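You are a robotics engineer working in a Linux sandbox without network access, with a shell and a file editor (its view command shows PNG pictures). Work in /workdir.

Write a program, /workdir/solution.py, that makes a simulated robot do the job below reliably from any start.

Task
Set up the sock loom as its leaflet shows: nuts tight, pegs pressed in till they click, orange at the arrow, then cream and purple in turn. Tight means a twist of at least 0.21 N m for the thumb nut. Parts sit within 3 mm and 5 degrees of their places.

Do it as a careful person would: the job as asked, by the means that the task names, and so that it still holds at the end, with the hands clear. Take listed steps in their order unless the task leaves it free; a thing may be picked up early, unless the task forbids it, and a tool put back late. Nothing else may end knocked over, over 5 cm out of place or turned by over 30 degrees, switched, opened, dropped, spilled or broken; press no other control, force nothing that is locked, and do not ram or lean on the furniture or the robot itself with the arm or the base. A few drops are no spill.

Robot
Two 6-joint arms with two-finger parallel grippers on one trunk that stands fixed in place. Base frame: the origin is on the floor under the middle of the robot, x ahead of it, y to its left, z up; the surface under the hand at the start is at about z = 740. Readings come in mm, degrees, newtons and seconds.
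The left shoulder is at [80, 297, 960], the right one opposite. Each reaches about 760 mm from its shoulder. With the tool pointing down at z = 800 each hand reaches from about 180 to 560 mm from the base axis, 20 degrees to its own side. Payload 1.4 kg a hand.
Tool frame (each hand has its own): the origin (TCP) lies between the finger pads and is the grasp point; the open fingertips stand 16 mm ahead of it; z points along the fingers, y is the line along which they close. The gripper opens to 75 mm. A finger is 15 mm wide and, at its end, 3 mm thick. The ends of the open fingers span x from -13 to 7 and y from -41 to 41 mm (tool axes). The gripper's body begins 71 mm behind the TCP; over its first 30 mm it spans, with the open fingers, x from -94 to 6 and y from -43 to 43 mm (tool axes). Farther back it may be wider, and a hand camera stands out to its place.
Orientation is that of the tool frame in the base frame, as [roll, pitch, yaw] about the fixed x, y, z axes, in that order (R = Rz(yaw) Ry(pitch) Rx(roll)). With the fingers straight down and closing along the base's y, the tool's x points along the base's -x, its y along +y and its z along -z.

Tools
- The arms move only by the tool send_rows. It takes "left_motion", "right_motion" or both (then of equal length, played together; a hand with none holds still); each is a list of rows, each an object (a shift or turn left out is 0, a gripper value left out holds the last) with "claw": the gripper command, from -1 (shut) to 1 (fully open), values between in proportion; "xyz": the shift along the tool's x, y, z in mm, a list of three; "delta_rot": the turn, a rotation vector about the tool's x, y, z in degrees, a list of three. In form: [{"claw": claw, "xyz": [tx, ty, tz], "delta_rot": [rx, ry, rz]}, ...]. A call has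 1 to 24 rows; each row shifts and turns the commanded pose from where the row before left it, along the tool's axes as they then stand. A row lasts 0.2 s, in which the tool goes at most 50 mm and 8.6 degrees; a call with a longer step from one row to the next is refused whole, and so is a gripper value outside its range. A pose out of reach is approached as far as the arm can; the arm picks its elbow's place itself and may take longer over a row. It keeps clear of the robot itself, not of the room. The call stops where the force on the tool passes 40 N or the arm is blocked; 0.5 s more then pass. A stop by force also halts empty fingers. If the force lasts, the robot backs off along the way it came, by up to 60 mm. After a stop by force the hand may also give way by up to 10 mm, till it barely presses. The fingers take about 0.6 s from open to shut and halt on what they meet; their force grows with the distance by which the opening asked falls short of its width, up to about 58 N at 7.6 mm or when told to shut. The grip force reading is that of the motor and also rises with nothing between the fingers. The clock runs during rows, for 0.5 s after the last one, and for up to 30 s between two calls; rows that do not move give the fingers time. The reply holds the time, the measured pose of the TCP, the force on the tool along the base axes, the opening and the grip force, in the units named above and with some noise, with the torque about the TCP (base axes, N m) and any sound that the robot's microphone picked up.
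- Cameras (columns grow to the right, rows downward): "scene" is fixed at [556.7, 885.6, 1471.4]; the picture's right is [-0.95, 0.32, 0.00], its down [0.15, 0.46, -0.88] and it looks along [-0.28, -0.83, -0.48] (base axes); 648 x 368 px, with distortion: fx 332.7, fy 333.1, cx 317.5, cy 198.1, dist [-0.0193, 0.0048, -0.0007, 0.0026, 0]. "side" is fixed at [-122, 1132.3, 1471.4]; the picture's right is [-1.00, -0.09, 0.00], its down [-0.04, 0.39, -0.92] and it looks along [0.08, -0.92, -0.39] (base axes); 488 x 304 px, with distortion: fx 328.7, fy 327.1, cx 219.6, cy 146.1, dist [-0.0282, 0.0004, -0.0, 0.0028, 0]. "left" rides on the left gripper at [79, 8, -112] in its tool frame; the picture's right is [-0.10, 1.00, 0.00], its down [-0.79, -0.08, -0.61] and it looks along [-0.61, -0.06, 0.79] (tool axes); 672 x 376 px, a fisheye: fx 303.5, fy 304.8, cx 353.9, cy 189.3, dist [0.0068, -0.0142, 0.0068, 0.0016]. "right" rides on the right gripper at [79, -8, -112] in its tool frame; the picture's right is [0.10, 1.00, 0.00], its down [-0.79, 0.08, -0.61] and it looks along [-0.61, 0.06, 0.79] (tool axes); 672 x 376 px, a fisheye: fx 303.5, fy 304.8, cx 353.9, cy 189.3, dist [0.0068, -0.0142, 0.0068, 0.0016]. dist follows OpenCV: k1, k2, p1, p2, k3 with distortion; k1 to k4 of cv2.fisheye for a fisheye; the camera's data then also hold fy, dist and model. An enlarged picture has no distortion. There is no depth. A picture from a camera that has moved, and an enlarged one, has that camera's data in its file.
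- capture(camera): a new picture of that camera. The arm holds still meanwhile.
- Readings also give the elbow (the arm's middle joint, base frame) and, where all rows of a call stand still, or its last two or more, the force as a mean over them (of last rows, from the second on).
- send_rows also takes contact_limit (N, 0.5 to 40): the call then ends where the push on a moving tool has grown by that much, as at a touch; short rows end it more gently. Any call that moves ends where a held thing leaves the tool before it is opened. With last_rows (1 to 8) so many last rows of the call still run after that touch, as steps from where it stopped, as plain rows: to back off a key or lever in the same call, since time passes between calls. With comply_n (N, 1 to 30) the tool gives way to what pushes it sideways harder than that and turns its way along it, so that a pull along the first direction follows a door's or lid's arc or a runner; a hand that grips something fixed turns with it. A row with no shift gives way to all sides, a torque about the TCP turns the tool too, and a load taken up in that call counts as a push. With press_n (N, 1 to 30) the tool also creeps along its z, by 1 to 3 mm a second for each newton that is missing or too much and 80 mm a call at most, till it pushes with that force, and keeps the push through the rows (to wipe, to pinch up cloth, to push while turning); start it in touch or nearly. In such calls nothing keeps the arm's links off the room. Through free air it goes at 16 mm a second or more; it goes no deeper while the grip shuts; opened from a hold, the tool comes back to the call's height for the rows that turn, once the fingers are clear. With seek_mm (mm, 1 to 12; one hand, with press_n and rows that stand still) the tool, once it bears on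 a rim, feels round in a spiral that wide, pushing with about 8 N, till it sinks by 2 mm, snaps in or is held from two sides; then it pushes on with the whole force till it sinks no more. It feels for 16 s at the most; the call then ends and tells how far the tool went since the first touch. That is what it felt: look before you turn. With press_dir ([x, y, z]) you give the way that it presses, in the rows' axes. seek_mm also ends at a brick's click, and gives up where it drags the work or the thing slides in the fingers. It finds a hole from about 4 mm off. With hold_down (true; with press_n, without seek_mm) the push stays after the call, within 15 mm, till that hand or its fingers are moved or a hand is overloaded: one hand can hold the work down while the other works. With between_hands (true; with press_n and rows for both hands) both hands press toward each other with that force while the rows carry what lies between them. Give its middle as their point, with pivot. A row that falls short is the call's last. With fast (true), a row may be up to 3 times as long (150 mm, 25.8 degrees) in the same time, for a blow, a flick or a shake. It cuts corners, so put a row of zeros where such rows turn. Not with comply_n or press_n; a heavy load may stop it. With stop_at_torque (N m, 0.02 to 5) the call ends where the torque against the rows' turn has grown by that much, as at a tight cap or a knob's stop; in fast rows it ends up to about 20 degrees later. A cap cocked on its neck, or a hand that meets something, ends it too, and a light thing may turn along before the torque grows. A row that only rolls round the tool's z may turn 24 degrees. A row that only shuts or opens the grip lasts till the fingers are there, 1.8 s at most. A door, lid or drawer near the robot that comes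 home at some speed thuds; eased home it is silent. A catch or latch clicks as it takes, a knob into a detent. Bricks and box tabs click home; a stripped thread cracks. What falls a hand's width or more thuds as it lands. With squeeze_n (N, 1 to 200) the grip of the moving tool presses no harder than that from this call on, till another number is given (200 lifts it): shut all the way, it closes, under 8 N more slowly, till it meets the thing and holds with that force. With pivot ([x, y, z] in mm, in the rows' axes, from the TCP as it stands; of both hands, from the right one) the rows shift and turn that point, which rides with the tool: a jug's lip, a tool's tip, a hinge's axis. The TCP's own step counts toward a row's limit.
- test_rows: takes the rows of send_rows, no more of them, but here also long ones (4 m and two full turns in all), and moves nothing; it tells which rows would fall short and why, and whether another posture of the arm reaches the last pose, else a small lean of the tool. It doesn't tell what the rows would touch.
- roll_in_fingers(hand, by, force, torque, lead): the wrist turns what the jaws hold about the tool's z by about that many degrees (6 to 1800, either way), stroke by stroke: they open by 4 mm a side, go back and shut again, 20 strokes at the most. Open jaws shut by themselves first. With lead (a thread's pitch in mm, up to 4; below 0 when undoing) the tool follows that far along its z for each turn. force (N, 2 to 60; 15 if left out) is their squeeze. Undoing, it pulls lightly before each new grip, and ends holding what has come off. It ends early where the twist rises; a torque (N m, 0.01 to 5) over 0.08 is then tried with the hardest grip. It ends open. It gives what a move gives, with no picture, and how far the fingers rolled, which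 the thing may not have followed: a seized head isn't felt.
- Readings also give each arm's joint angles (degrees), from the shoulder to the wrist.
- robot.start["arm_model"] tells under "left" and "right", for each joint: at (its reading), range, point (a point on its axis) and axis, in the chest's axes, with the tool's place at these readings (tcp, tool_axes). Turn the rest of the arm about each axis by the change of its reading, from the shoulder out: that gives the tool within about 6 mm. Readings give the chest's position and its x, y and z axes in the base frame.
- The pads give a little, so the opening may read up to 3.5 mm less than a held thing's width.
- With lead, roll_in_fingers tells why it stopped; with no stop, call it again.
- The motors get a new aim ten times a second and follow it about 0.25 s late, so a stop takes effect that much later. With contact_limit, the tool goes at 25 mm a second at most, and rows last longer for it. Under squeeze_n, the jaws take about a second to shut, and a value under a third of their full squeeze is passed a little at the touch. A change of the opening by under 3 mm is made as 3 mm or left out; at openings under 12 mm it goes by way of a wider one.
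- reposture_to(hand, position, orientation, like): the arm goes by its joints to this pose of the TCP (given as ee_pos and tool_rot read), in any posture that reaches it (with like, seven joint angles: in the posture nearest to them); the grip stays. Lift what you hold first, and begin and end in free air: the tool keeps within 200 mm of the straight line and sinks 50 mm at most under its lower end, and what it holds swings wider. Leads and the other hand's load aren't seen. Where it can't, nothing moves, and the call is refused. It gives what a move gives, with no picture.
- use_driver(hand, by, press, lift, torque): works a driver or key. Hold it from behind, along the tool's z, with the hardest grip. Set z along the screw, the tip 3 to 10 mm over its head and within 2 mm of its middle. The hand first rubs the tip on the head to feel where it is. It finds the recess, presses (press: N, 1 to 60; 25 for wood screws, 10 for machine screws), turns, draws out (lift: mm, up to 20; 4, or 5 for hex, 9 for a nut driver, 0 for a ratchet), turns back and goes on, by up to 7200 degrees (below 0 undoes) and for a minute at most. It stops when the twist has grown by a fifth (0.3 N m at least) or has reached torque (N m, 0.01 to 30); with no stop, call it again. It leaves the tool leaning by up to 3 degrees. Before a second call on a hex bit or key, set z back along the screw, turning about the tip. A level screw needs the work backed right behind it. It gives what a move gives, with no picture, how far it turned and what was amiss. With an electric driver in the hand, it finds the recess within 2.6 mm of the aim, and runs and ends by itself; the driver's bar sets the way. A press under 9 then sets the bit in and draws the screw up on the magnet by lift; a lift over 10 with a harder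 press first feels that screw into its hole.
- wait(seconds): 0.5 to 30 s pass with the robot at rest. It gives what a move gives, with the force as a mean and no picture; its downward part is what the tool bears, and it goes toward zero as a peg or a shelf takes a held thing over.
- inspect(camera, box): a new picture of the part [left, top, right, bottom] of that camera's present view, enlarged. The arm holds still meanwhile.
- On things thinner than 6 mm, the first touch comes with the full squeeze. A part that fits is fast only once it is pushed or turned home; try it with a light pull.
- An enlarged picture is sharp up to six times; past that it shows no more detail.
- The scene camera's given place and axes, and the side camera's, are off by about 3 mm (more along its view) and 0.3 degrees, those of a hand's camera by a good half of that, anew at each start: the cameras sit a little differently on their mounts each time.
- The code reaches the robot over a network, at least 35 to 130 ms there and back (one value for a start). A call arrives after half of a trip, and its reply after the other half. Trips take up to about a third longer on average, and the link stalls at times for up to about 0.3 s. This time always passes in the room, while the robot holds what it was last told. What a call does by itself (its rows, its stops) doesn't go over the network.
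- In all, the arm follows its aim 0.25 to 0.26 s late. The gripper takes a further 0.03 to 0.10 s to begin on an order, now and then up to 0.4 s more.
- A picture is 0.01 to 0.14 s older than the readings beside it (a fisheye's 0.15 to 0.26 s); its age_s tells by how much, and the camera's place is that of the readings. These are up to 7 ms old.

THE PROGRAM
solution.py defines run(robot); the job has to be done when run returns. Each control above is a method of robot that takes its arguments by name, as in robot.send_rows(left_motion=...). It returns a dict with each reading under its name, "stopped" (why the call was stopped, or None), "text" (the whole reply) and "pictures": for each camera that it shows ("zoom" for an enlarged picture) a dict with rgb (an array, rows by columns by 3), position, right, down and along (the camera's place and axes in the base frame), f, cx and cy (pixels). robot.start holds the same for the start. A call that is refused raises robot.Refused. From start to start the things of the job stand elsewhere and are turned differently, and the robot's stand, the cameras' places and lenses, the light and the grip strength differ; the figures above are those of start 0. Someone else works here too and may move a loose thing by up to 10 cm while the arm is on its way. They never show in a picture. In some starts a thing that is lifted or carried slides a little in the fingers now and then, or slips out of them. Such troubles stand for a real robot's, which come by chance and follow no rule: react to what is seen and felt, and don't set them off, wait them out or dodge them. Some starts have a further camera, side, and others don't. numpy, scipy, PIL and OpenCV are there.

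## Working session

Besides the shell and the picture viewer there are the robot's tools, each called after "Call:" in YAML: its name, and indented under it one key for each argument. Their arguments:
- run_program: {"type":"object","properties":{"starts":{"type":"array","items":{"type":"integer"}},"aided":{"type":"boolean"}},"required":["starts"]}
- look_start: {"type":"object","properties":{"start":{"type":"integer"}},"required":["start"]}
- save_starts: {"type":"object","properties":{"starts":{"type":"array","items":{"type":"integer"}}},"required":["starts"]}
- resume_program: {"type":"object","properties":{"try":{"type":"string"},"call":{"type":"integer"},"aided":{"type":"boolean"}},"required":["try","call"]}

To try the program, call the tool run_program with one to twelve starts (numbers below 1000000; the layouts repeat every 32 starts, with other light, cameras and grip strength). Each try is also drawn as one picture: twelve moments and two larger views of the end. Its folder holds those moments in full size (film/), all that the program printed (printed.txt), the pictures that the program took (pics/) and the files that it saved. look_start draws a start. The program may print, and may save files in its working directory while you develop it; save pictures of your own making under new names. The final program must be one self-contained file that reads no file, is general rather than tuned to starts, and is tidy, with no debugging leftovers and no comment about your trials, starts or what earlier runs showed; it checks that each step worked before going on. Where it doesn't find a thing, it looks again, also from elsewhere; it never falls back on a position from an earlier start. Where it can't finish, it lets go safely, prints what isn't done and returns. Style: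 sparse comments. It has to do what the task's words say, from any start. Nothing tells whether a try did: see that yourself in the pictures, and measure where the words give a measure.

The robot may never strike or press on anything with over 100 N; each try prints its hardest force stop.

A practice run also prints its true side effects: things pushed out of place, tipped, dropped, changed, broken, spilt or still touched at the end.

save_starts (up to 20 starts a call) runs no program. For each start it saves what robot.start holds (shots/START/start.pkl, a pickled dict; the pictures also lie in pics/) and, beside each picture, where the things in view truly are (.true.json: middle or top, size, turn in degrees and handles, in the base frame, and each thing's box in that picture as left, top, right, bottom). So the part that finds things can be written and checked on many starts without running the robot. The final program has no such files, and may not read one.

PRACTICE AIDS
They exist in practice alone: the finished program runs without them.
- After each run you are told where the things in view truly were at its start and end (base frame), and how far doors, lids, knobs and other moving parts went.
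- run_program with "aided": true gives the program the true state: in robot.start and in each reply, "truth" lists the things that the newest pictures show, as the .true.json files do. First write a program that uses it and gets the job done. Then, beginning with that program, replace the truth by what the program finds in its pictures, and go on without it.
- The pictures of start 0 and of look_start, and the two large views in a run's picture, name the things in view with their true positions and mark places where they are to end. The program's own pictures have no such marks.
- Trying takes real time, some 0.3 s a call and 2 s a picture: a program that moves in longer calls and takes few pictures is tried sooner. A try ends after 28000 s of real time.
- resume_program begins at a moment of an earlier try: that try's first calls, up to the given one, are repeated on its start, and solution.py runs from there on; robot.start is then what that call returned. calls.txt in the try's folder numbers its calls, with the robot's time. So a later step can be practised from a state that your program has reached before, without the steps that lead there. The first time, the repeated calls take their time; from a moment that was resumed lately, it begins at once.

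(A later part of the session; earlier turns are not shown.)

```bash
cd /workdir && cat src/g_job.py
```

```text
# ---------------------------------------------------------------- the job

PEG_HOLES = np.vstack([RAIL_HOLES, (0, 119, RAIL_Z), (0, -119, RAIL_Z)])
PLACES = {'brown': STUDS, 'brass': STUDS, 'orange': PEG_HOLES[[0]], 'purple': PEG_HOLES[[2, 4, 6, 7, 9, 11, 13]],
          'cream': PEG_HOLES[[1, 3, 5, 8, 10, 12, 14, 15]]}
NAMES = {'brown': 'bridge', 'brass': 'thumb nut', 'orange': 'orange peg', 'purple': 'purple peg', 'cream': 'cream peg'}
STROKE_STEP = 7.5
TIME_LIMIT = 8000.0
END_ON = -36.0  # the swing at which a held peg hides behind its head
NUT_TOP = RAIL_Z + 15
NUT_LOW = NUT_TOP + 2.5  # from here on the twist is read more often
TIGHT = 0.38  # N m over the free-running twist, with a margin for the joints' friction


def part(hole):
    """Which part a peg hole is in: 0 for the rails, 1 or -1 for a bridge."""
    return int(np.sign(hole[1])) if abs(hole[0]) < 10 else 0


def nearest(places, point):
    return min(places, key=lambda place: norm((place - point)[:2]))


def in_loom(peg):
    tip = peg.foot()
    return peg.standing() and norm((nearest(PEG_HOLES, tip) - tip)[:2]) < 9 and tip[2] < RAIL_Z


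def fenced_in(thing):
    """Whether the fitted pegs would stand between the robot and this thing."""
    return thing.p[0] > -50 and abs(thing.p[1]) < 150


class Job:
    def __init__(self, robot):
        self.things = [peg_in(hole, None, 0.0) for hole in RACK_HOLES]
        self.backdrop = Backdrop()
        self.arms = [Arm(robot, hand, self.things, self.backdrop) for hand in SIDE]
        self.arm = self.arms[1]
        self.rng = np.random.default_rng(0)
        self.failed, self.tight, self.presses, self.unclicked = [], [], [], []
        self.grasp, self.relays, self.fitters = None, 0, {}
        self.searches = dict.fromkeys(PLACES, 0)

    def use(self, arm):
        if arm is not self.arm:
            self.arm.travel(PARK)
            self.arm, arm.cov = arm, arm.cov + np.diag(4 * BOARD_DRIFT) ** 2

    def loose(self, colour):
        return [t for t in self.things if t.colour == colour and not t.fixed]

    def open_places(self, colour):
        fitted = [t.p for t in self.things if t.fixed and t.colour == colour]
        return [place for place in PLACES[colour] if all(norm((place - p)[:2]) > 6 for p in fitted)]

    def places_for(self, thing):
        """Pegs that look alike click either in the rails or in a bridge, so each tries the rails first."""
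        places = self.open_places(thing.colour)
        if thing.kind != 'peg':
            return places
        untried = [hole for hole in places if part(hole) not in thing.refused] or places
        return [hole for hole in untried if not part(hole)] or untried

    def lying(self):
        return [t for t in self.things if not t.fixed and not t.standing()]

    def waiting(self):
        return [t for t in self.lying() if self.open_places(t.colour)]

    def beside(self, others, gap):
        """Other things that lie this near to these."""
        return [t for t in self.waiting() if t not in others and any(overlap(t, other) > -gap for other in others)]

    def fix(self, thing):
        thing.fixed = True
        self.things.append(thing)

    def forget(self, gone):
        self.things[:] = [t for t in self.things if t not in gone]

    # -- knowing where things are

    def observe(self):
        view = self.arm.look()
        if norm(np.sqrt(np.diag(view.cov)[:3])) < 8:
            if view.holes:
                self.backdrop.note(view)
            self.note_standing(view)
            self.note_lying(view)
        return view

    def note_standing(self, view):
        sites = [(hole, None) for hole in RACK_HOLES] + [(hole, c) for c in PEG_COLOURS for hole in self.open_places(c)]
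        for hole, due in sites:
            if unit(view.pos - hole)[2] < 0.6 or not view.sees(hole + lathe((0, 7))).all():
                continue
            there = [t for t in self.things if t.standing() and norm((t.p - hole)[:2]) < 5]
            if hole_shade(view, hole, np.eye(3), 4.2) < 0.6:
                self.forget(there)
            elif view.sees(hole + 44 * UP) and (there or due):
                peg = standing_peg(view, hole)
                if due and peg.colour == due:
                    peg = max((fit(view, peg_in(hole + z * UP, due), (1, 1, 2), (2, 2, 2), (2.5, 1.5, 1, 0.8)) for z in (0, 6)),
                              key=lambda t: t.score)
                if peg.score > max([t.score for t in there], default=0.7) and due in (None, peg.colour):
                    peg.refused = sum((t.refused for t in there), ())
                    self.forget(there)
                    self.things.append(peg)

    def note_lying(self, view):
        lying = self.lying()
        shown = {t: view.sees(t.beads()[:, :3]).mean() * (unit(view.pos - t.p)[2] > 0.6) for t in lying}
        raised = [t for t in self.things if t not in lying and not 0 < t.score < 0.45]
        if self.arm.held:
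            raised.append(self.arm.held.carried(*self.arm.pose()))
        screens = view.project(np.vstack([STUDS] + [t.beads()[:, :3] for t in raised if t.colour]))

        def screened(thing, reach):
            return norm(screens - view.project(thing.middle()), axis=1).min() < reach * view.scale(thing.middle())

        missing = [t for t in lying if shown[t] == 1 and not screened(t, 25)]
        least = {colour: LEAST[colour] * max(0.8, 1 - 0.07 * count) for colour, count in self.searches.items()}
        for thing in lying_things(view, [t for t in lying if shown[t] > 0.7], self.backdrop, least):
            mirage = hidden(view, thing.beads()[:, :3], [t for t in raised if t.colour in (None, thing.colour)], 1).mean() > 0.4
            if mirage or screened(thing, 7) or any(overlap(t, thing) > 5 for t in raised if t.fixed):
                continue
            rivals = [t for t in self.things if t in lying and overlap(t, thing) > 5]
            same = [t.trust for t in rivals if alike(t, thing)]
            missing = [t for t in missing if t not in rivals]
            if same or all(thing.score > t.score - 0.05 or shown[t] == 1 and norm(t.middle() - thing.middle()) > 7 for t in rivals):
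                thing.trust = min(3, 1 + max(same, default=0))
                thing.refused = sum((t.refused for t in rivals if t.colour == thing.colour), ())
                self.forget(rivals)
                self.things.append(thing)
        for thing in missing:
            thing.trust -= 1 if coloured(view, thing) > 0.6 else 3
        self.forget([t for t in missing if t.trust < 1])

    def scan(self, targets, distance=310):
        views = []
        for target in targets:
            patch = target + np.stack(grid((-55, 0, 55), (-55, 0, 55), [0]), -1)
            if views and np.any([v.sees(patch) & (unit(v.pos - patch)[:, 2] > 0.8) for v in views], 0).all():
                continue
            arms = sorted(self.arms, key=lambda arm: norm((arm.base() - target)[:2]) - 170 * (arm is self.arm))
            for arm, away in itertools.product(arms, (distance, 0.8 * distance)):
                q = arm.viewpoint(target, away, self.rng)
                if q is not None:
                    self.use(arm)
                    arm.travel(q)
                    views.append(self.observe())
                    break
        return views

    def survey(self, side, distance=310):
        self.scan([np.array([x, side * y, 757.0]) + self.rng.uniform(-1, 1, 3) * [310 - distance, 310 - distance, 0] / 2
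                   for y in (400, 290, 180, 60) for x in (-165, -50, 75)], distance)

    def search(self, near):
        offsets = [(0, 0, 0), (-75, -75, 0), (75, -75, 0), (75, 75, 0), (-75, 75, 0)]
        self.scan(np.clip(near + np.array(offsets), (-190, -440, 757), (110, 410, 757)), 280)

    def seek(self, colour):
        """Surveys one half from nearer; with each such search, weaker matches of this colour count."""
        self.searches[colour] += 1
        self.survey((1, -1)[(colour == 'cream') == self.searches[colour] % 2], 260)

    def confirm(self, thing):
        """Looks again at something seen only once, with holes in view to place it by, and forgets it unless it shows."""
        spot, known = thing.middle(), self.lying()
        for share, distance in ((0.3, 260), (0.6, 310), (0, 240)):
            self.scan([spot + share * (nearest(HOLES, spot) - spot)], distance)
            again = [t for t in self.loose(thing.colour) if t not in known and norm(t.middle() - spot) < 20]
            for other in again:
                other.trust = max(2, other.trust)
            if again:
                break
        self.forget([thing])

    # -- choosing

    def fitting(self, arm, thing):
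        key = arm.hand, thing.colour, thing.refused
        if key not in self.fitters:
            self.fitters[key] = fitter(arm, thing.colour, self.places_for(thing))
        return self.fitters[key]

    def choose(self, arm, thing, direct, like=None, limit=np.inf):
        """The cheapest grasp from which the thing can be fitted directly, or else just moved."""
        grasp = grasps(thing, direct)
        grasp = some(grasp, grasp.cost < limit)
        failures = sum(np.exp(-(apart(grasp, p, R) / 2) ** 2) for hand, p, R in self.failed if hand == arm.hand)
        cost = grasp.cost + np.where(failures < 1.7 + arm.daring / 2, 7 * failures, np.inf)
        cost = cost + effort(arm, grasp.p, grasp.R, grasp.opening, target=thing)
        if thing.kind == 'peg' and in_loom(thing):
            cost = cost + (lever(grasp.R, PEG_PAD) / 35) ** 2
        elif direct and np.isfinite(cost).any():
            ok = np.argsort(cost)[:min(np.isfinite(cost).sum(), 250)]
            cost, rest = np.full(len(cost), np.inf), cost[ok] + self.fitting(arm, thing)(thing, some(grasp, ok))
            cost[ok] = rest
        stay = 0 if like is None else 4 * apart(grasp, like.p, like.R)
        return some(grasp._replace(cost=cost), (cost + stay).argmin())

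    def best_rest(self, arm, held, grasp):
        """Where to lay the thing down so that one of the arms can fit it from there."""
        cost, p, R, lying = rests(arm, held, grasp.by_head, grasp.opening)
        middle = np.mean([other.base()[1] for other in self.arms])
        best = np.inf, None, None, None
        for k in np.argsort(cost + 2.5 * self.rng.gumbel(size=len(cost)))[:50]:
            if cost[k] < best[0]:
                there = lying.carried(p[k], R[k])
                onward = min(self.choose(other, there, True, limit=1.5).cost for other in self.arms)
                total = cost[k] + min(onward, 60 + abs(there.p[1] - middle) / 20)
                best = min(best, (total, p[k], R[k], lying), key=lambda option: option[0])
        return best

    def plan(self, things, to_fit):
        """A good way to take one of these things: the arm, the thing, the grasp and whether it is fitted from that."""
        def rank(way):
            grasp, arm, thing = way
            return grasp.cost + (arm is not self.arm) - 5 * min(thing.score, 0.8) - 5 * bool(thing.refused) + 3 * thing.doubtful()

        self.fitters.clear()
        for grasp, arm, thing in sorted([(self.choose(arm, t, to_fit), arm, t) for t in things for arm in self.arms], key=rank):
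            cost, direct = grasp.cost, to_fit
            for carrier in self.arms if to_fit and cost > 22 and not in_loom(thing) else ():
                carry = self.choose(carrier, thing, False)
                if carry.cost + 12 < cost:
                    total = carry.cost + self.best_rest(carrier, in_hand(thing, carry), carry)[0] + 6 + 5 * self.relays
                    if total < cost:
                        cost, grasp, arm, direct = total, carry, carrier, False
            if np.isfinite(cost):
                return arm, thing, grasp, direct
        return None

    def advance(self, colour):
        """Fits one thing of this colour, brings one to where it can be fitted from, or clears the way for one."""
        things = [t for t in self.loose(colour) if in_loom(t)] or self.loose(colour)
        seats = [seated(colour, spot) for spot in self.open_places(colour)]
        blockers = self.beside(seats, 2) or [t for t in self.waiting() if colour in PEG_COLOURS and fenced_in(t)]
        neighbours = self.beside(things + seats, 20)
        for daring, choice in ((0, blockers), (1.5, blockers), (0, things), (1.5, things), (0, neighbours), (3, things)):
            for arm in self.arms:
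                arm.daring = max(daring, min(3, self.relays // 2 * 1.5))
            way = self.plan(choice, choice is things)
            if way:
                break
        else:
            self.forget([t for t in things if not t.standing()])
            self.failed.clear()
            raise Trouble('no %s can be taken' % NAMES[colour])
        arm, thing, grasp, direct = way
        if thing.doubtful():
            return self.confirm(thing)
        arm.daring += 0.7
        self.take(arm, thing, grasp, direct)
        self.relays = self.relays + 1 if choice is things and not direct else 0
        if in_loom(thing):
            arm.heard = ''
            arm.grip(0)
            if self.seat(nearest(PEG_HOLES, thing.p)):
                return
        else:
            arm.rise(14, step=4)
            arm.rise(16)
        if not direct:
            self.lay()
        elif thing.kind == 'peg':
            self.fit_peg()
        else:
            self.fit_on_stud()

    # -- handling

    def take(self, arm, thing, grasp, direct):
        self.use(arm)
        arm.sync()
        for _ in range(4):
            self.grasp = grasp
            if abs(arm.opening - max(grasp.opening, HOVER_OPENING)) > 3:
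                arm.grip(max(grasp.opening, HOVER_OPENING))
            arm.travel(arm.joints(grasp.p + HOVER * UP, grasp.R))
            self.observe()
            near = [t for t in self.loose(thing.colour) if norm(t.middle() - thing.middle()) < 25 and in_loom(t) == in_loom(thing)]
            if near:
                thing = min(near, key=lambda t: norm(t.middle() - thing.middle()))
            if not near or thing.doubtful():
                self.forget([thing] * (not near))
                raise Trouble('the %s is not where it was' % NAMES[thing.colour])
            grasp = self.choose(arm, thing, direct, grasp)
            if not np.isfinite(grasp.cost):
                raise Trouble('the %s cannot be taken as planned' % NAMES[thing.colour])
            if apart(grasp, self.grasp.p, self.grasp.R) < 1.6:
                break
        else:
            raise Trouble('no steady plan for the grasp')
        self.grasp = grasp
        arm.line(grasp.p + 17 * UP, grasp.R, step=8, claw=grasp.opening)
        arm.settle(grasp.p + 17 * UP, grasp.R, PEG_PAD, tol=1.0, tries=3)
        arm.line(grasp.p + 0.7 * UP, grasp.R, step=2.5)
        if norm(arm.settle(grasp.p, grasp.R, PEG_PAD, tol=0.9, tries=3)[:3]) > 4:
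            raise Trouble('the fingers do not get down')
        p, R = arm.pose()
        if grasp.dip > 1:  # tilted fingers scoop the thing towards the lower one
< truncated lines 306-363 >
... be made out in the fingers')

    def aim(self, last):
        """Swings the peg until a hole can take it; gives that hole and the hand's yaw, or None if none is in reach."""
        arm, holes = self.arm, self.places_for(self.arm.held)
        for swipes in range(5):
            cost, yaw = insertions(arm, holes, arm.held.p, [swing(arm.held)])
            swiped = swipe_costs(insertions(arm, holes, arm.held.p, PEG_LEANS)[0].min(0))
            if cost.min() < swiped.min() + 3 + 2 * swipes or not np.isfinite(swiped.min()) or swipes == 4:
                break
            self.swipe(PEG_LEANS[swiped.argmin()])
        k = np.argmin(cost[:, 0] - [2 * np.array_equal(hole, last) for hole in holes])
        return (holes[k], yaw[k, 0]) if np.isfinite(cost[k, 0]) else (None, None)

    def fit_peg(self):
        arm, hole, offset, slid = self.arm, None, np.zeros(2), bool(self.arm.held.refused)
        for attempt in range(12):
            last, (hole, yaw) = hole, self.aim(hole)
            if hole is None:
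                return self.lay()
            again, b = np.array_equal(hole, last), swing(arm.held)
            R = arm.upright(tool(yaw, b))
            arm.travel(arm.joints(hole + (15 if again else 21) * UP - R @ arm.held.foot(), R), claw=0, squeeze_n=200)
            view = arm.look()
            self.check_load(2.0 if slid else 0.2)
            if abs(swing(arm.held) - b) > 6:
                continue
            spot = min([hole] + list(view.on_plane(dark_spots(view)[:, :2], RAIL_Z)), key=lambda P: 2.5 if P is hole else norm(P - hole))
            offset = offset * again + (attempt > 2) * self.rng.normal(0, 0.5, 2)
            off = self.enter(spot, yaw, offset)
            slid = off is None
            if off is not None:
                offset = np.clip(0.6 * offset - (0.3, 0.5) * np.clip(off[:2], -3, 3), -1.6, 1.6)
                arm.rise(RAIL_Z + 12 - arm.tip()[2], step=4)
            elif self.seat(spot, RAIL_Z - arm.tip()[2]):
                return
        raise Trouble('the peg does not go in')

    def slide_in(self, mark, R, offset, way, tilt):
        """Lands the held thing tilted and short of the mark, drags it along way so that it dips in, and straightens it."""
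        arm, t = self.arm, np.linspace(0, 1, 5)[1:, None]
        tip, leaning = arm.held.foot(), expm(np.radians(tilt) * (1 - np.vstack([0, t]))) @ R
        start = mark + offset - 2 * way - leaning[0] @ tip
        arm.line(start + 8 * UP, leaning[0], step=6, rest=0)
        arm.line(start + 3 * UP, leaning[0], step=2.5)
        arm.settle(start + 3 * UP, leaning[0], tip, tol=0.7, weights=(1, 1, 0.5, 0.3, 0.3, 0.1), tries=4)
        arm.line(start - 2 * UP, leaning[0], step=2)
        drag = arm.joints(start - 2 * UP + t * (6 * way - 2 * UP), leaning[[0] * 4])
        straighten = arm.joints(mark + (1 - t) * offset - (4 + 3 * t) * UP + (4 - 3 * t) * way - leaning[1:] @ tip, leaning[1:])
        arm.follow(np.vstack([drag, straighten]), arm.strain(tip, -2 * UP))

    def enter(self, hole, yaw, offset):
        """Tries the peg's tip in the hole; gives how far off it is, unless it sank."""
        arm, axes = self.arm, rot('z', yaw)
        arm.heard = ''
        self.slide_in(hole, arm.upright(tool(yaw, swing(arm.held))), axes[:, :2] @ offset, -axes[:, 0], -8 * axes[:, 1])
        held, view = arm.held, arm.look()
        seen = arm.measure(view=view) > 0.6
        off = (arm.tip() - hole) @ axes
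        arm.held = arm.held if off[2] > -5 else held
        dipped = seen and off[2] < -1.7 and abs(off[1]) < 2 and -2 < off[0] < 4.5
        return None if 'snap' in arm.heard or dipped or off[2] < -7 and norm(off[:2]) < 3.5 else off

    def press(self, hole, forces, sway=0.0):
        """Pushes harder and harder until the peg clicks or strays; gives the depth of its tip once the push is off."""
        arm = self.arm
        tip, R, force = arm.held.foot(), arm.pose()[1], 0
        with contextlib.suppress(Trouble):
            for force in np.minimum(forces, 18 / np.abs(arm.strain(tip, UP)).max()) if 'snap' not in arm.heard else ():
                arm.push(tip, force, sway)
                off, tilt = arm.tip() - hole, norm(logm(arm.pose()[1] @ R.T))
                if 'snap' in arm.heard or tilt > 0.2 or norm(off[:2]) > 5 + force / 3 or off[2] < -16 - force / 2:
                    break
            arm.push(tip, force / 3)
        arm.push(tip, 0)
        return RAIL_Z - arm.tip()[2]

    def seat(self, hole, start=0.0):
        """Presses the peg home from this depth, or leaves it standing for a fresh grip. False if it has come out again."""
        def wedged():
            return not dropped and max(3, start + 1.5) < depth < 18

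        arm, key, dropped = self.arm, tuple(nearest(PEG_HOLES, hole)), start > 7
        depth = self.press(hole, (4, 8, 12, 16, 20))
        if wedged() and 'snap' not in arm.heard:
            depth = self.press(hole, (14, 22, 31), min(1.8 + 1.6 * self.presses.count(key), 5))
        clicked = 'snap' in arm.heard
        self.presses += [key] * bool(depth > 3)
        hopeless = not clicked and depth > 7 and (self.presses.count(key) > 7 or len(arm.held.refused) > 4)
        if not clicked and not hopeless and arm.draws_out(wedged()):
            arm.held.refused += (part(hole),) * bool(dropped or 8 < depth < 14)
            self.presses = [other for other in self.presses if other != key]
            self.fitters.clear()
            return False
        peg = self.leave(hole, clicked or hopeless)
        self.unclicked += [peg] * bool(hopeless)
        self.release(25)
        return True

    def leave(self, hole, for_good):
        peg = peg_in(hole + 3 * UP * (not for_good), self.arm.held.colour, 0.5)
        peg.refused, peg.fixed = self.arm.held.refused, for_good
        self.things.append(peg)
        return peg

    def fit_on_stud(self):
        arm, kind, colour = self.arm, self.arm.held.kind, self.arm.held.colour
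        arm.grip(0)
        self.check_load(2.0)
        studs, P, poses = zip(*[(stud, p, R) for stud in self.open_places(colour) for p, R in seatings(colour, stud)])
        turned = np.array(poses) @ arm.held.R.T
        cost = effort(arm, P - turned @ arm.held.p, turned, self.grasp.opening, (4, 14))
        if not np.isfinite(cost.min()):
            raise Trouble('the %s cannot be brought to a stud' % kind)
        stud, pose, ahead = studs[cost.argmin()], poses[cost.argmin()], np.array([1.0, 0, 0])

        def hand(height, twist=3.0):
            R = rot('z', np.sign(stud[1]) * np.asarray(twist)) @ pose @ arm.held.R.T
            return stud + np.multiply.outer(height, UP) - R @ arm.held.foot(), R

        for attempt in range(24):
            if attempt % 3 == 0:
                arm.travel(arm.joints(*hand(14 if attempt else 20)))
                arm.look()
                self.check_load()
            aside = 1.5 * ahead + rot('z', 90 + 137.5 * attempt) @ ahead * 0.9 * np.sqrt(attempt % 12)
            self.slide_in(stud, hand(0)[1], aside, ahead, np.array([0, -3 if kind == 'bridge' else -7, 0]))
            if arm.tip()[2] < stud[2] - 4.5 and norm((arm.tip() - stud)[:2]) < 6:
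                break
            arm.rise(stud[2] + 8 - arm.tip()[2], step=4)
        else:
            raise Trouble('the %s does not go onto the stud' % kind)
        if kind == 'bridge':
            self.drop_between_rails(hand)
        arm.push(arm.held.foot(), 3)
        arm.push(arm.held.foot(), 0)
        self.fix(seated(colour, stud))
        self.release(self.grasp.opening)

    def drop_between_rails(self, hand):
        """Rests the bridge's high edge on the far rail and twists it off."""
        arm = self.arm
        for start, end in ((3, -2), (5, -3), (3, -5), (7, 0), (2, -7), (5, -5)):
            arm.line(*hand(-10, start), step=3)
            heights = np.r_[-12, -14, -16, [-17.5] * 7, -19, -20.5, -22, -23.5]
            twists = np.r_[[start] * 3, np.linspace(start, end, 7), np.linspace(end, (start + end) / 2, 4)]
            with contextlib.suppress(Trouble):
                arm.follow(arm.joints(*hand(heights, twists)), np.outer(ramp(heights, -11, -17), arm.strain(arm.held.foot(), -2 * UP)))
            if arm.held.carried(*arm.pose()).at(60, 0, -12)[2] < RAIL_Z - 3.5:
                return
            arm.rise(RAIL_Z + 4 - arm.tip()[2], step=3)
        raise Trouble('the bridge does not go between the rails')

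    def tighten(self, stud):
        nut = next(t for t in self.things if t.fixed and t.kind == 'nut' and norm((t.p - stud)[:2]) < 6)
        arm = max(self.arms, key=lambda arm: strokes(arm, stud + UP)[0])
        _, turns, pad = strokes(arm, stud + UP)
        if turns is None:
            raise Trouble('the nut is out of reach')
        self.use(arm)
        turns = rot('z', -np.arange(0, 10 * len(turns) - 9, STROKE_STEP / 2)) @ turns[0]

        def joints(steps, lift=0.0):
            return arm.joints(nut.p + (lift - 5) * UP - turns[steps] @ pad, turns[steps])

        arm.grip(44)
        arm.travel(joints(0, 25))
        arm.look()
        arm.line(nut.p - 5 * UP - turns[0] @ pad, turns[0], step=3)
        readings, total, strained = [], 0, 6 * (nut.p[2] < NUT_LOW)
        while total < 12 * 360:
            arm.settle(nut.p - 5 * UP - turns[0] @ pad, turns[0], pad, tol=1.4, tries=3)
            arm.grip(0, 48 if strained else 28)
            if not 22 < arm.opening < 31:
                if total == 0 and arm.opening < 10:
                    self.forget([nut])
                raise Trouble('the fingers missed the nut')
            k = 0
            while k < len(turns) - 2:
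                steps = np.arange(k, min(k + (2 if strained else 11 if nut.p[2] < NUT_LOW else 25), len(turns)), 1 if strained else 2)[1:]
                turned = (steps[-1] - k) * STROKE_STEP / 2
                nut.p[2] = max(NUT_TOP, nut.p[2] - turned / 360)
                arm.follow(joints(steps), slack=10, rest=1)
                k, total = steps[-1], total + turned
                twist = arm.twist - (np.percentile(readings, 40) if len(readings) > 4 else 0.15)
                if twist > TIGHT and strained:
                    self.tight.append(tuple(stud))
                    nut.p[2] = NUT_TOP
                    arm.play([arm.motor], rest=2)
                    return self.release(44)
                if twist > 0.12 and not strained:
                    arm.grip(0, 48)
                strained = 6 if twist > 0.12 else max(strained - 1, 0)
                readings += [arm.twist] * (not strained)
            arm.grip(44)
            arm.sync()
            arm.follow(joints(np.r_[k:0:-2, 0]))
        raise Trouble('the nut does not tighten')

    def recover(self):
        arm = self.arm
        arm.sync()
        self.fitters.clear()
        near = arm.pose()[0] if self.grasp is None or arm.held else self.grasp.p
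        if self.grasp is not None:
            self.failed.append((arm.hand, self.grasp.p, self.grasp.R))
        if arm.held and arm.opening > 5:
            held = arm.held.carried(*arm.pose())
            if not over_loom(held.foot()) or arm.draws_out():
                arm.rise(12, step=3)
                arm.rise(12)
                arm.sync()
                return self.lay()
            if in_loom(held):
                self.leave(nearest(PEG_HOLES, held.foot()), 'snap' in arm.heard)
            elif held.kind != 'peg' and norm((nearest(STUDS, held.p) - held.p)[:2]) < 6:
                self.fix(seated(held.colour, nearest(STUDS, held.p)))
        self.release(max(arm.opening + 7 * (arm.opening < 54), 22))
        arm.sync()
        self.search(near)

    def attempt(self, action, *arguments):
        """Runs one step, and after trouble gets the hand empty and clear again."""
        for step in [lambda: action(*arguments)] + [self.recover] * 4:
            try:
                step()
                break
            except Exception as trouble:
                print('Trouble:', trouble)
        self.grasp = None if self.arm.held is None else self.grasp
        return self.arm.held is None

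    def get_ready(self):
        for arm in self.arms:
            arm.sync()
        for arm in self.arms:
            self.use(arm)
            arm.calibrate()

    def complete(self, colour):
        """Fills all places of this colour; tells whether that worked."""
        for turn in range(6 * len(PLACES[colour]) + 20):
            overdue = turn > 2 * len(PLACES[colour]) + 4 and turn % 6 == 0 and self.searches[colour] < 4
            slack = [stud for stud in STUDS if colour == 'brass' and tuple(stud) not in self.tight
                     and not any(np.array_equal(stud, place) for place in self.open_places(colour))]
            if slack:
                step = self.tighten, slack[0]
            elif not self.open_places(colour):
                return True
            elif self.loose(colour) and not overdue:
                step = self.advance, colour
            elif self.searches[colour] < 10:
                step = self.seek, colour
            else:
                break
            if self.arm.clock > TIME_LIMIT or not self.attempt(*step):
                break
        return False

    def review(self):
        """Looks over the loom and reopens the place of any peg whose hole shows empty."""
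        for y in (-80, 80):
            for view in self.scan([np.array([0.0, y, RAIL_Z])], 270):
                spots = view.on_plane(dark_spots(view)[:, :2], RAIL_Z)
                empty = [spot for spot in spots if hole_shade(view, spot, np.eye(3), 4.2) < 0.6]
                self.forget([t for t in self.things if t.fixed and t.kind == 'peg' and any(norm((spot - t.p)[:2]) < 2 for spot in empty)])

    def work(self):
        for _ in range(3):
            try:
                self.get_ready()
                break
            except Exception as trouble:
                print('Trouble:', trouble)
        else:
            return
        for side in (-1, 1):
            self.attempt(self.survey, side)
        for colour in list(PLACES) * 2:
            if len(self.loose(colour)) < len(PLACES[colour]):
                self.attempt(self.seek, colour)
        if all(self.complete(colour) for colour in PLACES):
            self.attempt(self.review)
            all(self.complete(colour) for colour in PEG_COLOURS)

    def finish(self):
        arm = self.arm
        for step in ([lambda: self.release(arm.opening + 12)] if arm.held else []) + [lambda: arm.travel(PARK)]:
                step()
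        missing = ['%d x %s not fitted' % (len(self.open_places(c)), NAMES[c]) for c in PLACES if self.open_places(c)]
        missing += ['a thumb nut not tight'] * (2 - len(self.tight)) + ['a %s did not click' % NAMES[t.colour] for t in self.unclicked]
        print('Not done: ' + '; '.join(missing) if missing else 'The loom is set up.')


def run(robot):
    job = Job(robot)
    job.work()
    job.finish()
```

```bash
cd /workdir && sed -n 300,366p src/g_job.py; cat pk.py lg.py; python3 pk.py 044_start2051 | tail -60
```

```text
        arm.settle(grasp.p + 17 * UP, grasp.R, PEG_PAD, tol=1.0, tries=3)
        arm.line(grasp.p + 0.7 * UP, grasp.R, step=2.5)
        if norm(arm.settle(grasp.p, grasp.R, PEG_PAD, tol=0.9, tries=3)[:3]) > 4:
            raise Trouble('the fingers do not get down')
        p, R = arm.pose()
        if grasp.dip > 1:  # tilted fingers scoop the thing towards the lower one
            arm.line(p - (grasp.dip + 2.5) * UP - 1.5 * grasp.dip * np.sign(R[2, 1]) * R[:, 1], R, step=2)
            arm.grip(grasp.width + 7)
        arm.grip(grasp.width - 8 if grasp.width > 20 else 0, 18)  # a miss must not shove the thing far
        p[2] = arm.pose()[0][2]
        if abs(arm.opening - grasp.width) > 1.7:
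            raise Trouble('the fingers did not shut on the %s' % NAMES[thing.colour])
        self.forget([thing])
        arm.held = in_hand(thing, grasp._replace(p=p, R=R))

    def check_load(self, depth_sd=0.2):
        arm = self.arm
        swings, sure, least = (range(-45, 91, 15), 0.91, 0.82) if arm.held.kind == 'peg' else ((-14, 0, 14), 0.85, CLEAR_FIT)
        if arm.measure(depth_sd=depth_sd) < sure and arm.measure(swings, 2.0) < least:
            raise Trouble('the %s is not to be made out in the fingers' % NAMES[arm.held.colour])

    def release(self, opening):
        self.arm.held = None
        self.arm.grip(opening)
        self.arm.rise(HOVER)

    def lay(self):
        arm = self.arm
        cost, p, R, lying = self.best_rest(arm, arm.held, self.grasp)
        if not np.isfinite(cost):
            raise Trouble('there is no room to lay it down')
        turn = logm(arm.held.R @ lying.R.T)
        path = np.array([p + R @ (lying.foot() - lying.moved(lying.p, expm(turn * t) @ lying.R).foot()) for t in np.linspace(1, 0, 10)])
        arm.travel(arm.joints(path[0] + 20 * UP, R))
        self.observe()
        arm.line(path[0] + 8 * UP, R, step=6)
        if norm(turn) > 0.03:
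            arm.grip(0, 8)
        arm.line(path[0] + UP, R, step=2.5)
        arm.follow(arm.joints(path + 0.7 * UP, np.broadcast_to(R, (len(path), 3, 3))))
        self.things.append(lying.carried(*arm.pose()))
        self.release(self.grasp.opening)
        self.observe()

    def swipe(self, goal):
        arm = self.arm
        path, R, out, gain = plan_swipe(arm, goal)
        arm.travel(arm.joints(path[0] + 7 * out + 16 * UP, R))
        self.observe()
        arm.grip(0, 5)
        arm.line(path[0] + 7 * out + UP, R, step=3)
        arm.settle(path[0] + 7 * out, R, PEG_PAD, tol=1.0, tries=2)
        path = np.vstack([path[0] + 3 * out, path])
        ahead = np.outer(np.linspace(0, 3, len(path)).clip(0, 1), arm.strain(arm.held.foot(), -0.6 * out))
        arm.follow(arm.joints(path, np.broadcast_to(R, (len(path), 3, 3))), ahead)
        arm.settle(path[-1], R, PEG_PAD, tol=1.2, tries=2)
        arm.line(path[-1] + 5 * out, R, step=3)
        arm.grip(0)
        arm.held = arm.held.swung(gain)
        arm.rise(25)
        found = arm.measure(np.linspace(-gain, 15 * np.sign(gain), 7), 2.0) > CLEAR_FIT
        if not found or swing(arm.held) < -22:
            arm.held = arm.held.swung(END_ON - swing(arm.held) if gain > 0 else 0)
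            raise Trouble('the peg is not to be made out in the fingers')

    def aim(self, last):
        """Swings the peg until a hole can take it; gives that hole and the hand's yaw, or None if none is in reach."""
import sys,subprocess,re
L=subprocess.run(['python3','/workdir/lg.py']+sys.argv[1:],capture_output=True,text=True).stdout.split('\n')
for l in L:
    if re.match(r'(swipe|enter|slide|press F \d+ depth \S+ SNAP)',l): continue
    print(re.sub(r' \| got.*?(?= \| laid|$)',' ok',l)[:190])
import sys,re
# compact log: lg.py RUN [from_t] [to_t]
L=open('/workdir/runs/%s/log.txt'%sys.argv[1]).read().split('\n'); a=float(sys.argv[2]) if len(sys.argv)>2 else 0; b=float(sys.argv[3]) if len(sys.argv)>3 else 1e9
t=0; out=[]
for l in L:
    m=re.match(r't(\d+) ',l)
    if m: t=int(m.group(1))
    if not a<=t<=b: continue
    l=re.sub(r'\s+',' ',l.strip()).replace('[ ','[')
    m=re.match(r'measure (\S+) p \[(.*?)\]( b (\S+) side (\S+))? (v\d+)',l)
    if m: out[-1]+=' m%s%s'%(m.group(1)[1:],'(%s,%s)%s'%(m.group(4).split('.')[0],m.group(5).split('.')[0],m.group(6)) if m.group(3) else m.group(6)); continue
    l=re.sub(r' ?head pan, tilt: \[.*?\]','',l)
    if re.fullmatch(r'! t\d+( heard: snap)?',l): continue
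    if l.startswith('wall') or l.startswith('got') or l.startswith('recover') or l.startswith('laid') or l.startswith('on stud'): out[-1]+=' | '+l; continue
    if out and out[-1].startswith(l[:30]) and l.startswith('Trouble'): out[-1]+='+'; continue
    out.append(l.replace('the commanded pose is now the measured one',''))
print('\n'.join(out))
t65 survey {'brown': 0, 'brass': 2, 'orange': 0, 'purple': 0, 'cream': 8, None: 8} v15
t110 survey {'brown': 1, 'brass': 2, 'orange': 1, 'purple': 6, 'cream': 8, None: 0} v22
t158 survey {'brown': 1, 'brass': 2, 'orange': 1, 'purple': 6, 'cream': 8, None: 0} v31
t206 survey {'brown': 1, 'brass': 2, 'orange': 1, 'purple': 6, 'cream': 8, None: 0} v41
t244 survey {'brown': 2, 'brass': 2, 'orange': 1, 'purple': 6, 'cream': 8, None: 0} v50
t287 survey {'brown': 2, 'brass': 2, 'orange': 1, 'purple': 6, 'cream': 8, None: 0} v61
t287 PICK right brown [-130.8 -183.1 755. ] h-155 e-4 s0.71 yaw 25 lean 19 side -0 open 60 w 43 cost 0.5 d0.7 v61 ok
rails [(759.3, 759.1)] | on stud yaw -92 lean 19 side 5 t355
t355 PICK right brown [-212.3 310.6 751.8] h-87 e1 s0.84 yaw 94 lean 40 side -20 open 60 w 43 cost 6.5 d0.7 v65 ok
rails [(759.6, 760.0)] | on stud yaw 90 lean 41 side -6 t418
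t418 PICK right brass [-92. 51.1 758.9] h0 e0 s0.88 yaw -75 lean 20 side -0 open 45 w 27 cost 0.2 d0.7 v69 ok
t470 tighten [0. -173. 785.]
tight right yaw 82 lean 5 side -0 45 [0.08, 0.07, 0.09, 0.09, 0.08, 0.11, 0.08, 0.29, 0.27, 0.27, 0.29, 0.37, 0.44, 0.51]
t730 PICK right brass [-93.9 -44. 759. ] h0 e-0 s0.79 yaw 60 lean 30 side 0 open 45 w 27 cost 1.4 d0.7 v74 ok
t794 tighten [0. 173. 785.]
tight right yaw 81 lean 31 side -0 51 [0.11, 0.1, 0.11, 0.1, 0.12, 0.11, 0.1, 0.11, 0.08, 0.23, 0.27, 0.38, 0.41, 0.53]
t1116 CARRY left orange [-17.2 401.3 757.5] h148 e4 s0.65 yaw -32 lean 24 side 0 open 26 w 10 cost 0.4 d0.7 v79 ok | laid yaw -60 lean 29 side 0 [-154.9 171.5 797.1]
confirm orange [-150.6 163. 757.8] h120 e-0 s0.78 True t1168
t1168 PICK right orange [-155.6 162.1 757.7] h120 e-1 s0.82 yaw -60 lean -11 side -0 open 27 w 13 cost 7.1 d0.7 head v83 ok
t1250 PICK right purple STAND [-77. 275. 779.] h-180 e90 s0.85 yaw 45 lean 30 side 0 open 23 w 13 cost 4.1 d0.7 head v89 ok
confirm purple [-141.6 291. 770.2] h78 e-2 s0.40 False t1330
t1330 CARRY left purple [-88.8 419.7 753.2] h-113 e-20 s0.78 yaw 67 lean -10 side -0 open 27 w 13 cost 0.3 d0.7 head v100 ok | laid yaw -60 lean 14 side 0 [-145.1 203.6 801.8]
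t1379 PICK right purple [-150.5 217.5 758. ] h119 e-1 s0.86 yaw -61 lean -11 side -0 open 27 w 13 cost 6.7 d0.7 head v103 ok
t1461 CARRY left purple [-58.8 241.3 758.1] h165 e-2 s0.79 yaw -15 lean 23 side -0 open 20 w 13 cost 1.6 d0.7 head v109 ok | laid yaw -60 lean 25 side -0 [-120.8 153.7 801.7]
t1505 PICK right purple [-124.9 167.8 758.2] h118 e-1 s0.85 yaw -62 lean -16 side -0 open 27 w 13 cost 6.8 d0.7 head v112
Trouble: the fingers do not get down | recover t1529 [-114. 150.2 783.6] w 26.6 v113
t1551 PICK right purple [-125.1 167.1 758. ] h118 e-2 s0.87 yaw 118 lean 27 side 0 open 27 w 13 cost 7.3 d0.7 head v118 ok
t1671 CARRY left purple [34.4 380.6 757.8] h95 e-1 s0.66 yaw -3 lean 30 side 1 open 67 w 51 cost 1.3 d0.7 v129 ok | laid yaw -120 lean 20 side 0 [-149.6 190.8 805.1]
confirm purple [-146.1 199.2 758.1] h-22 e-1 s0.77 True t1719
t1719 PICK right purple [-145.9 199.5 757.8] h-23 e-1 s0.85 yaw 157 lean -11 side -0 open 27 w 13 cost 7.8 d0.7 head v133 ok
t1807 CARRY left purple [93.2 356.6 758.1] h156 e-2 s0.59 yaw -24 lean 48 side -0 open 19 w 10 cost 3.0 d0.7 v139 ok | laid yaw -80 lean 50 side -0 [-150.3 7.9 802.7]
confirm purple [-148.5 -1.1 761.4] h100 e0 s0.59 True t1861
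t1861 PICK right purple [-148.1 -1.9 757.9] h99 e-1 s0.82 yaw -81 lean -11 side -0 open 27 w 13 cost 7.9 d0.7 head v143 ok
t1933 CARRY left purple [72.7 214.1 757.9] h-98 e-1 s0.58 yaw -0 lean 50 side -1 open 67 w 51 cost 4.4 d0.7 v149 ok | laid yaw 20 lean 20 side -0 [-173.5 164. 804.6]
t1980 PICK right purple [-173.1 163.3 757.9] h-78 e-1 s0.78 yaw 102 lean -6 side -0 open 27 w 13 cost 9.0 d0.7 head v152 ok
t2110 survey {'brown': 0, 'brass': 0, 'orange': 0, 'purple': 0, 'cream': 8, None: 0} v167
t2153 survey {'brown': 0, 'brass': 0, 'orange': 0, 'purple': 0, 'cream': 8, None: 0} v176
t2197 survey {'brown': 0, 'brass': 0, 'orange': 0, 'purple': 0, 'cream': 8, None: 0} v185
t2240 survey {'brown': 0, 'brass': 0, 'orange': 0, 'purple': 0, 'cream': 8, None: 0} v195
t2286 survey {'brown': 0, 'brass': 0, 'orange': 0, 'purple': 1, 'cream': 8, None: 0} v205
confirm purple [-146. 274.7 782.2] h-37 e-39 s0.44 False t2298
t2337 survey {'brown': 0, 'brass': 0, 'orange': 0, 'purple': 0, 'cream': 8, None: 0} v217
t2381 survey {'brown': 0, 'brass': 0, 'orange': 0, 'purple': 0, 'cream': 8, None: 0} v226
t2420 survey {'brown': 0, 'brass': 0, 'orange': 0, 'purple': 0, 'cream': 8, None: 0} v233
Not done: 1 x purple peg not fitted; 8 x cream peg not fitted
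END t2425 open {'brown': 0, 'brass': 0, 'orange': 0, 'purple': 1, 'cream': 8} tight 2 fails 1 cpu 286 MB 306
```

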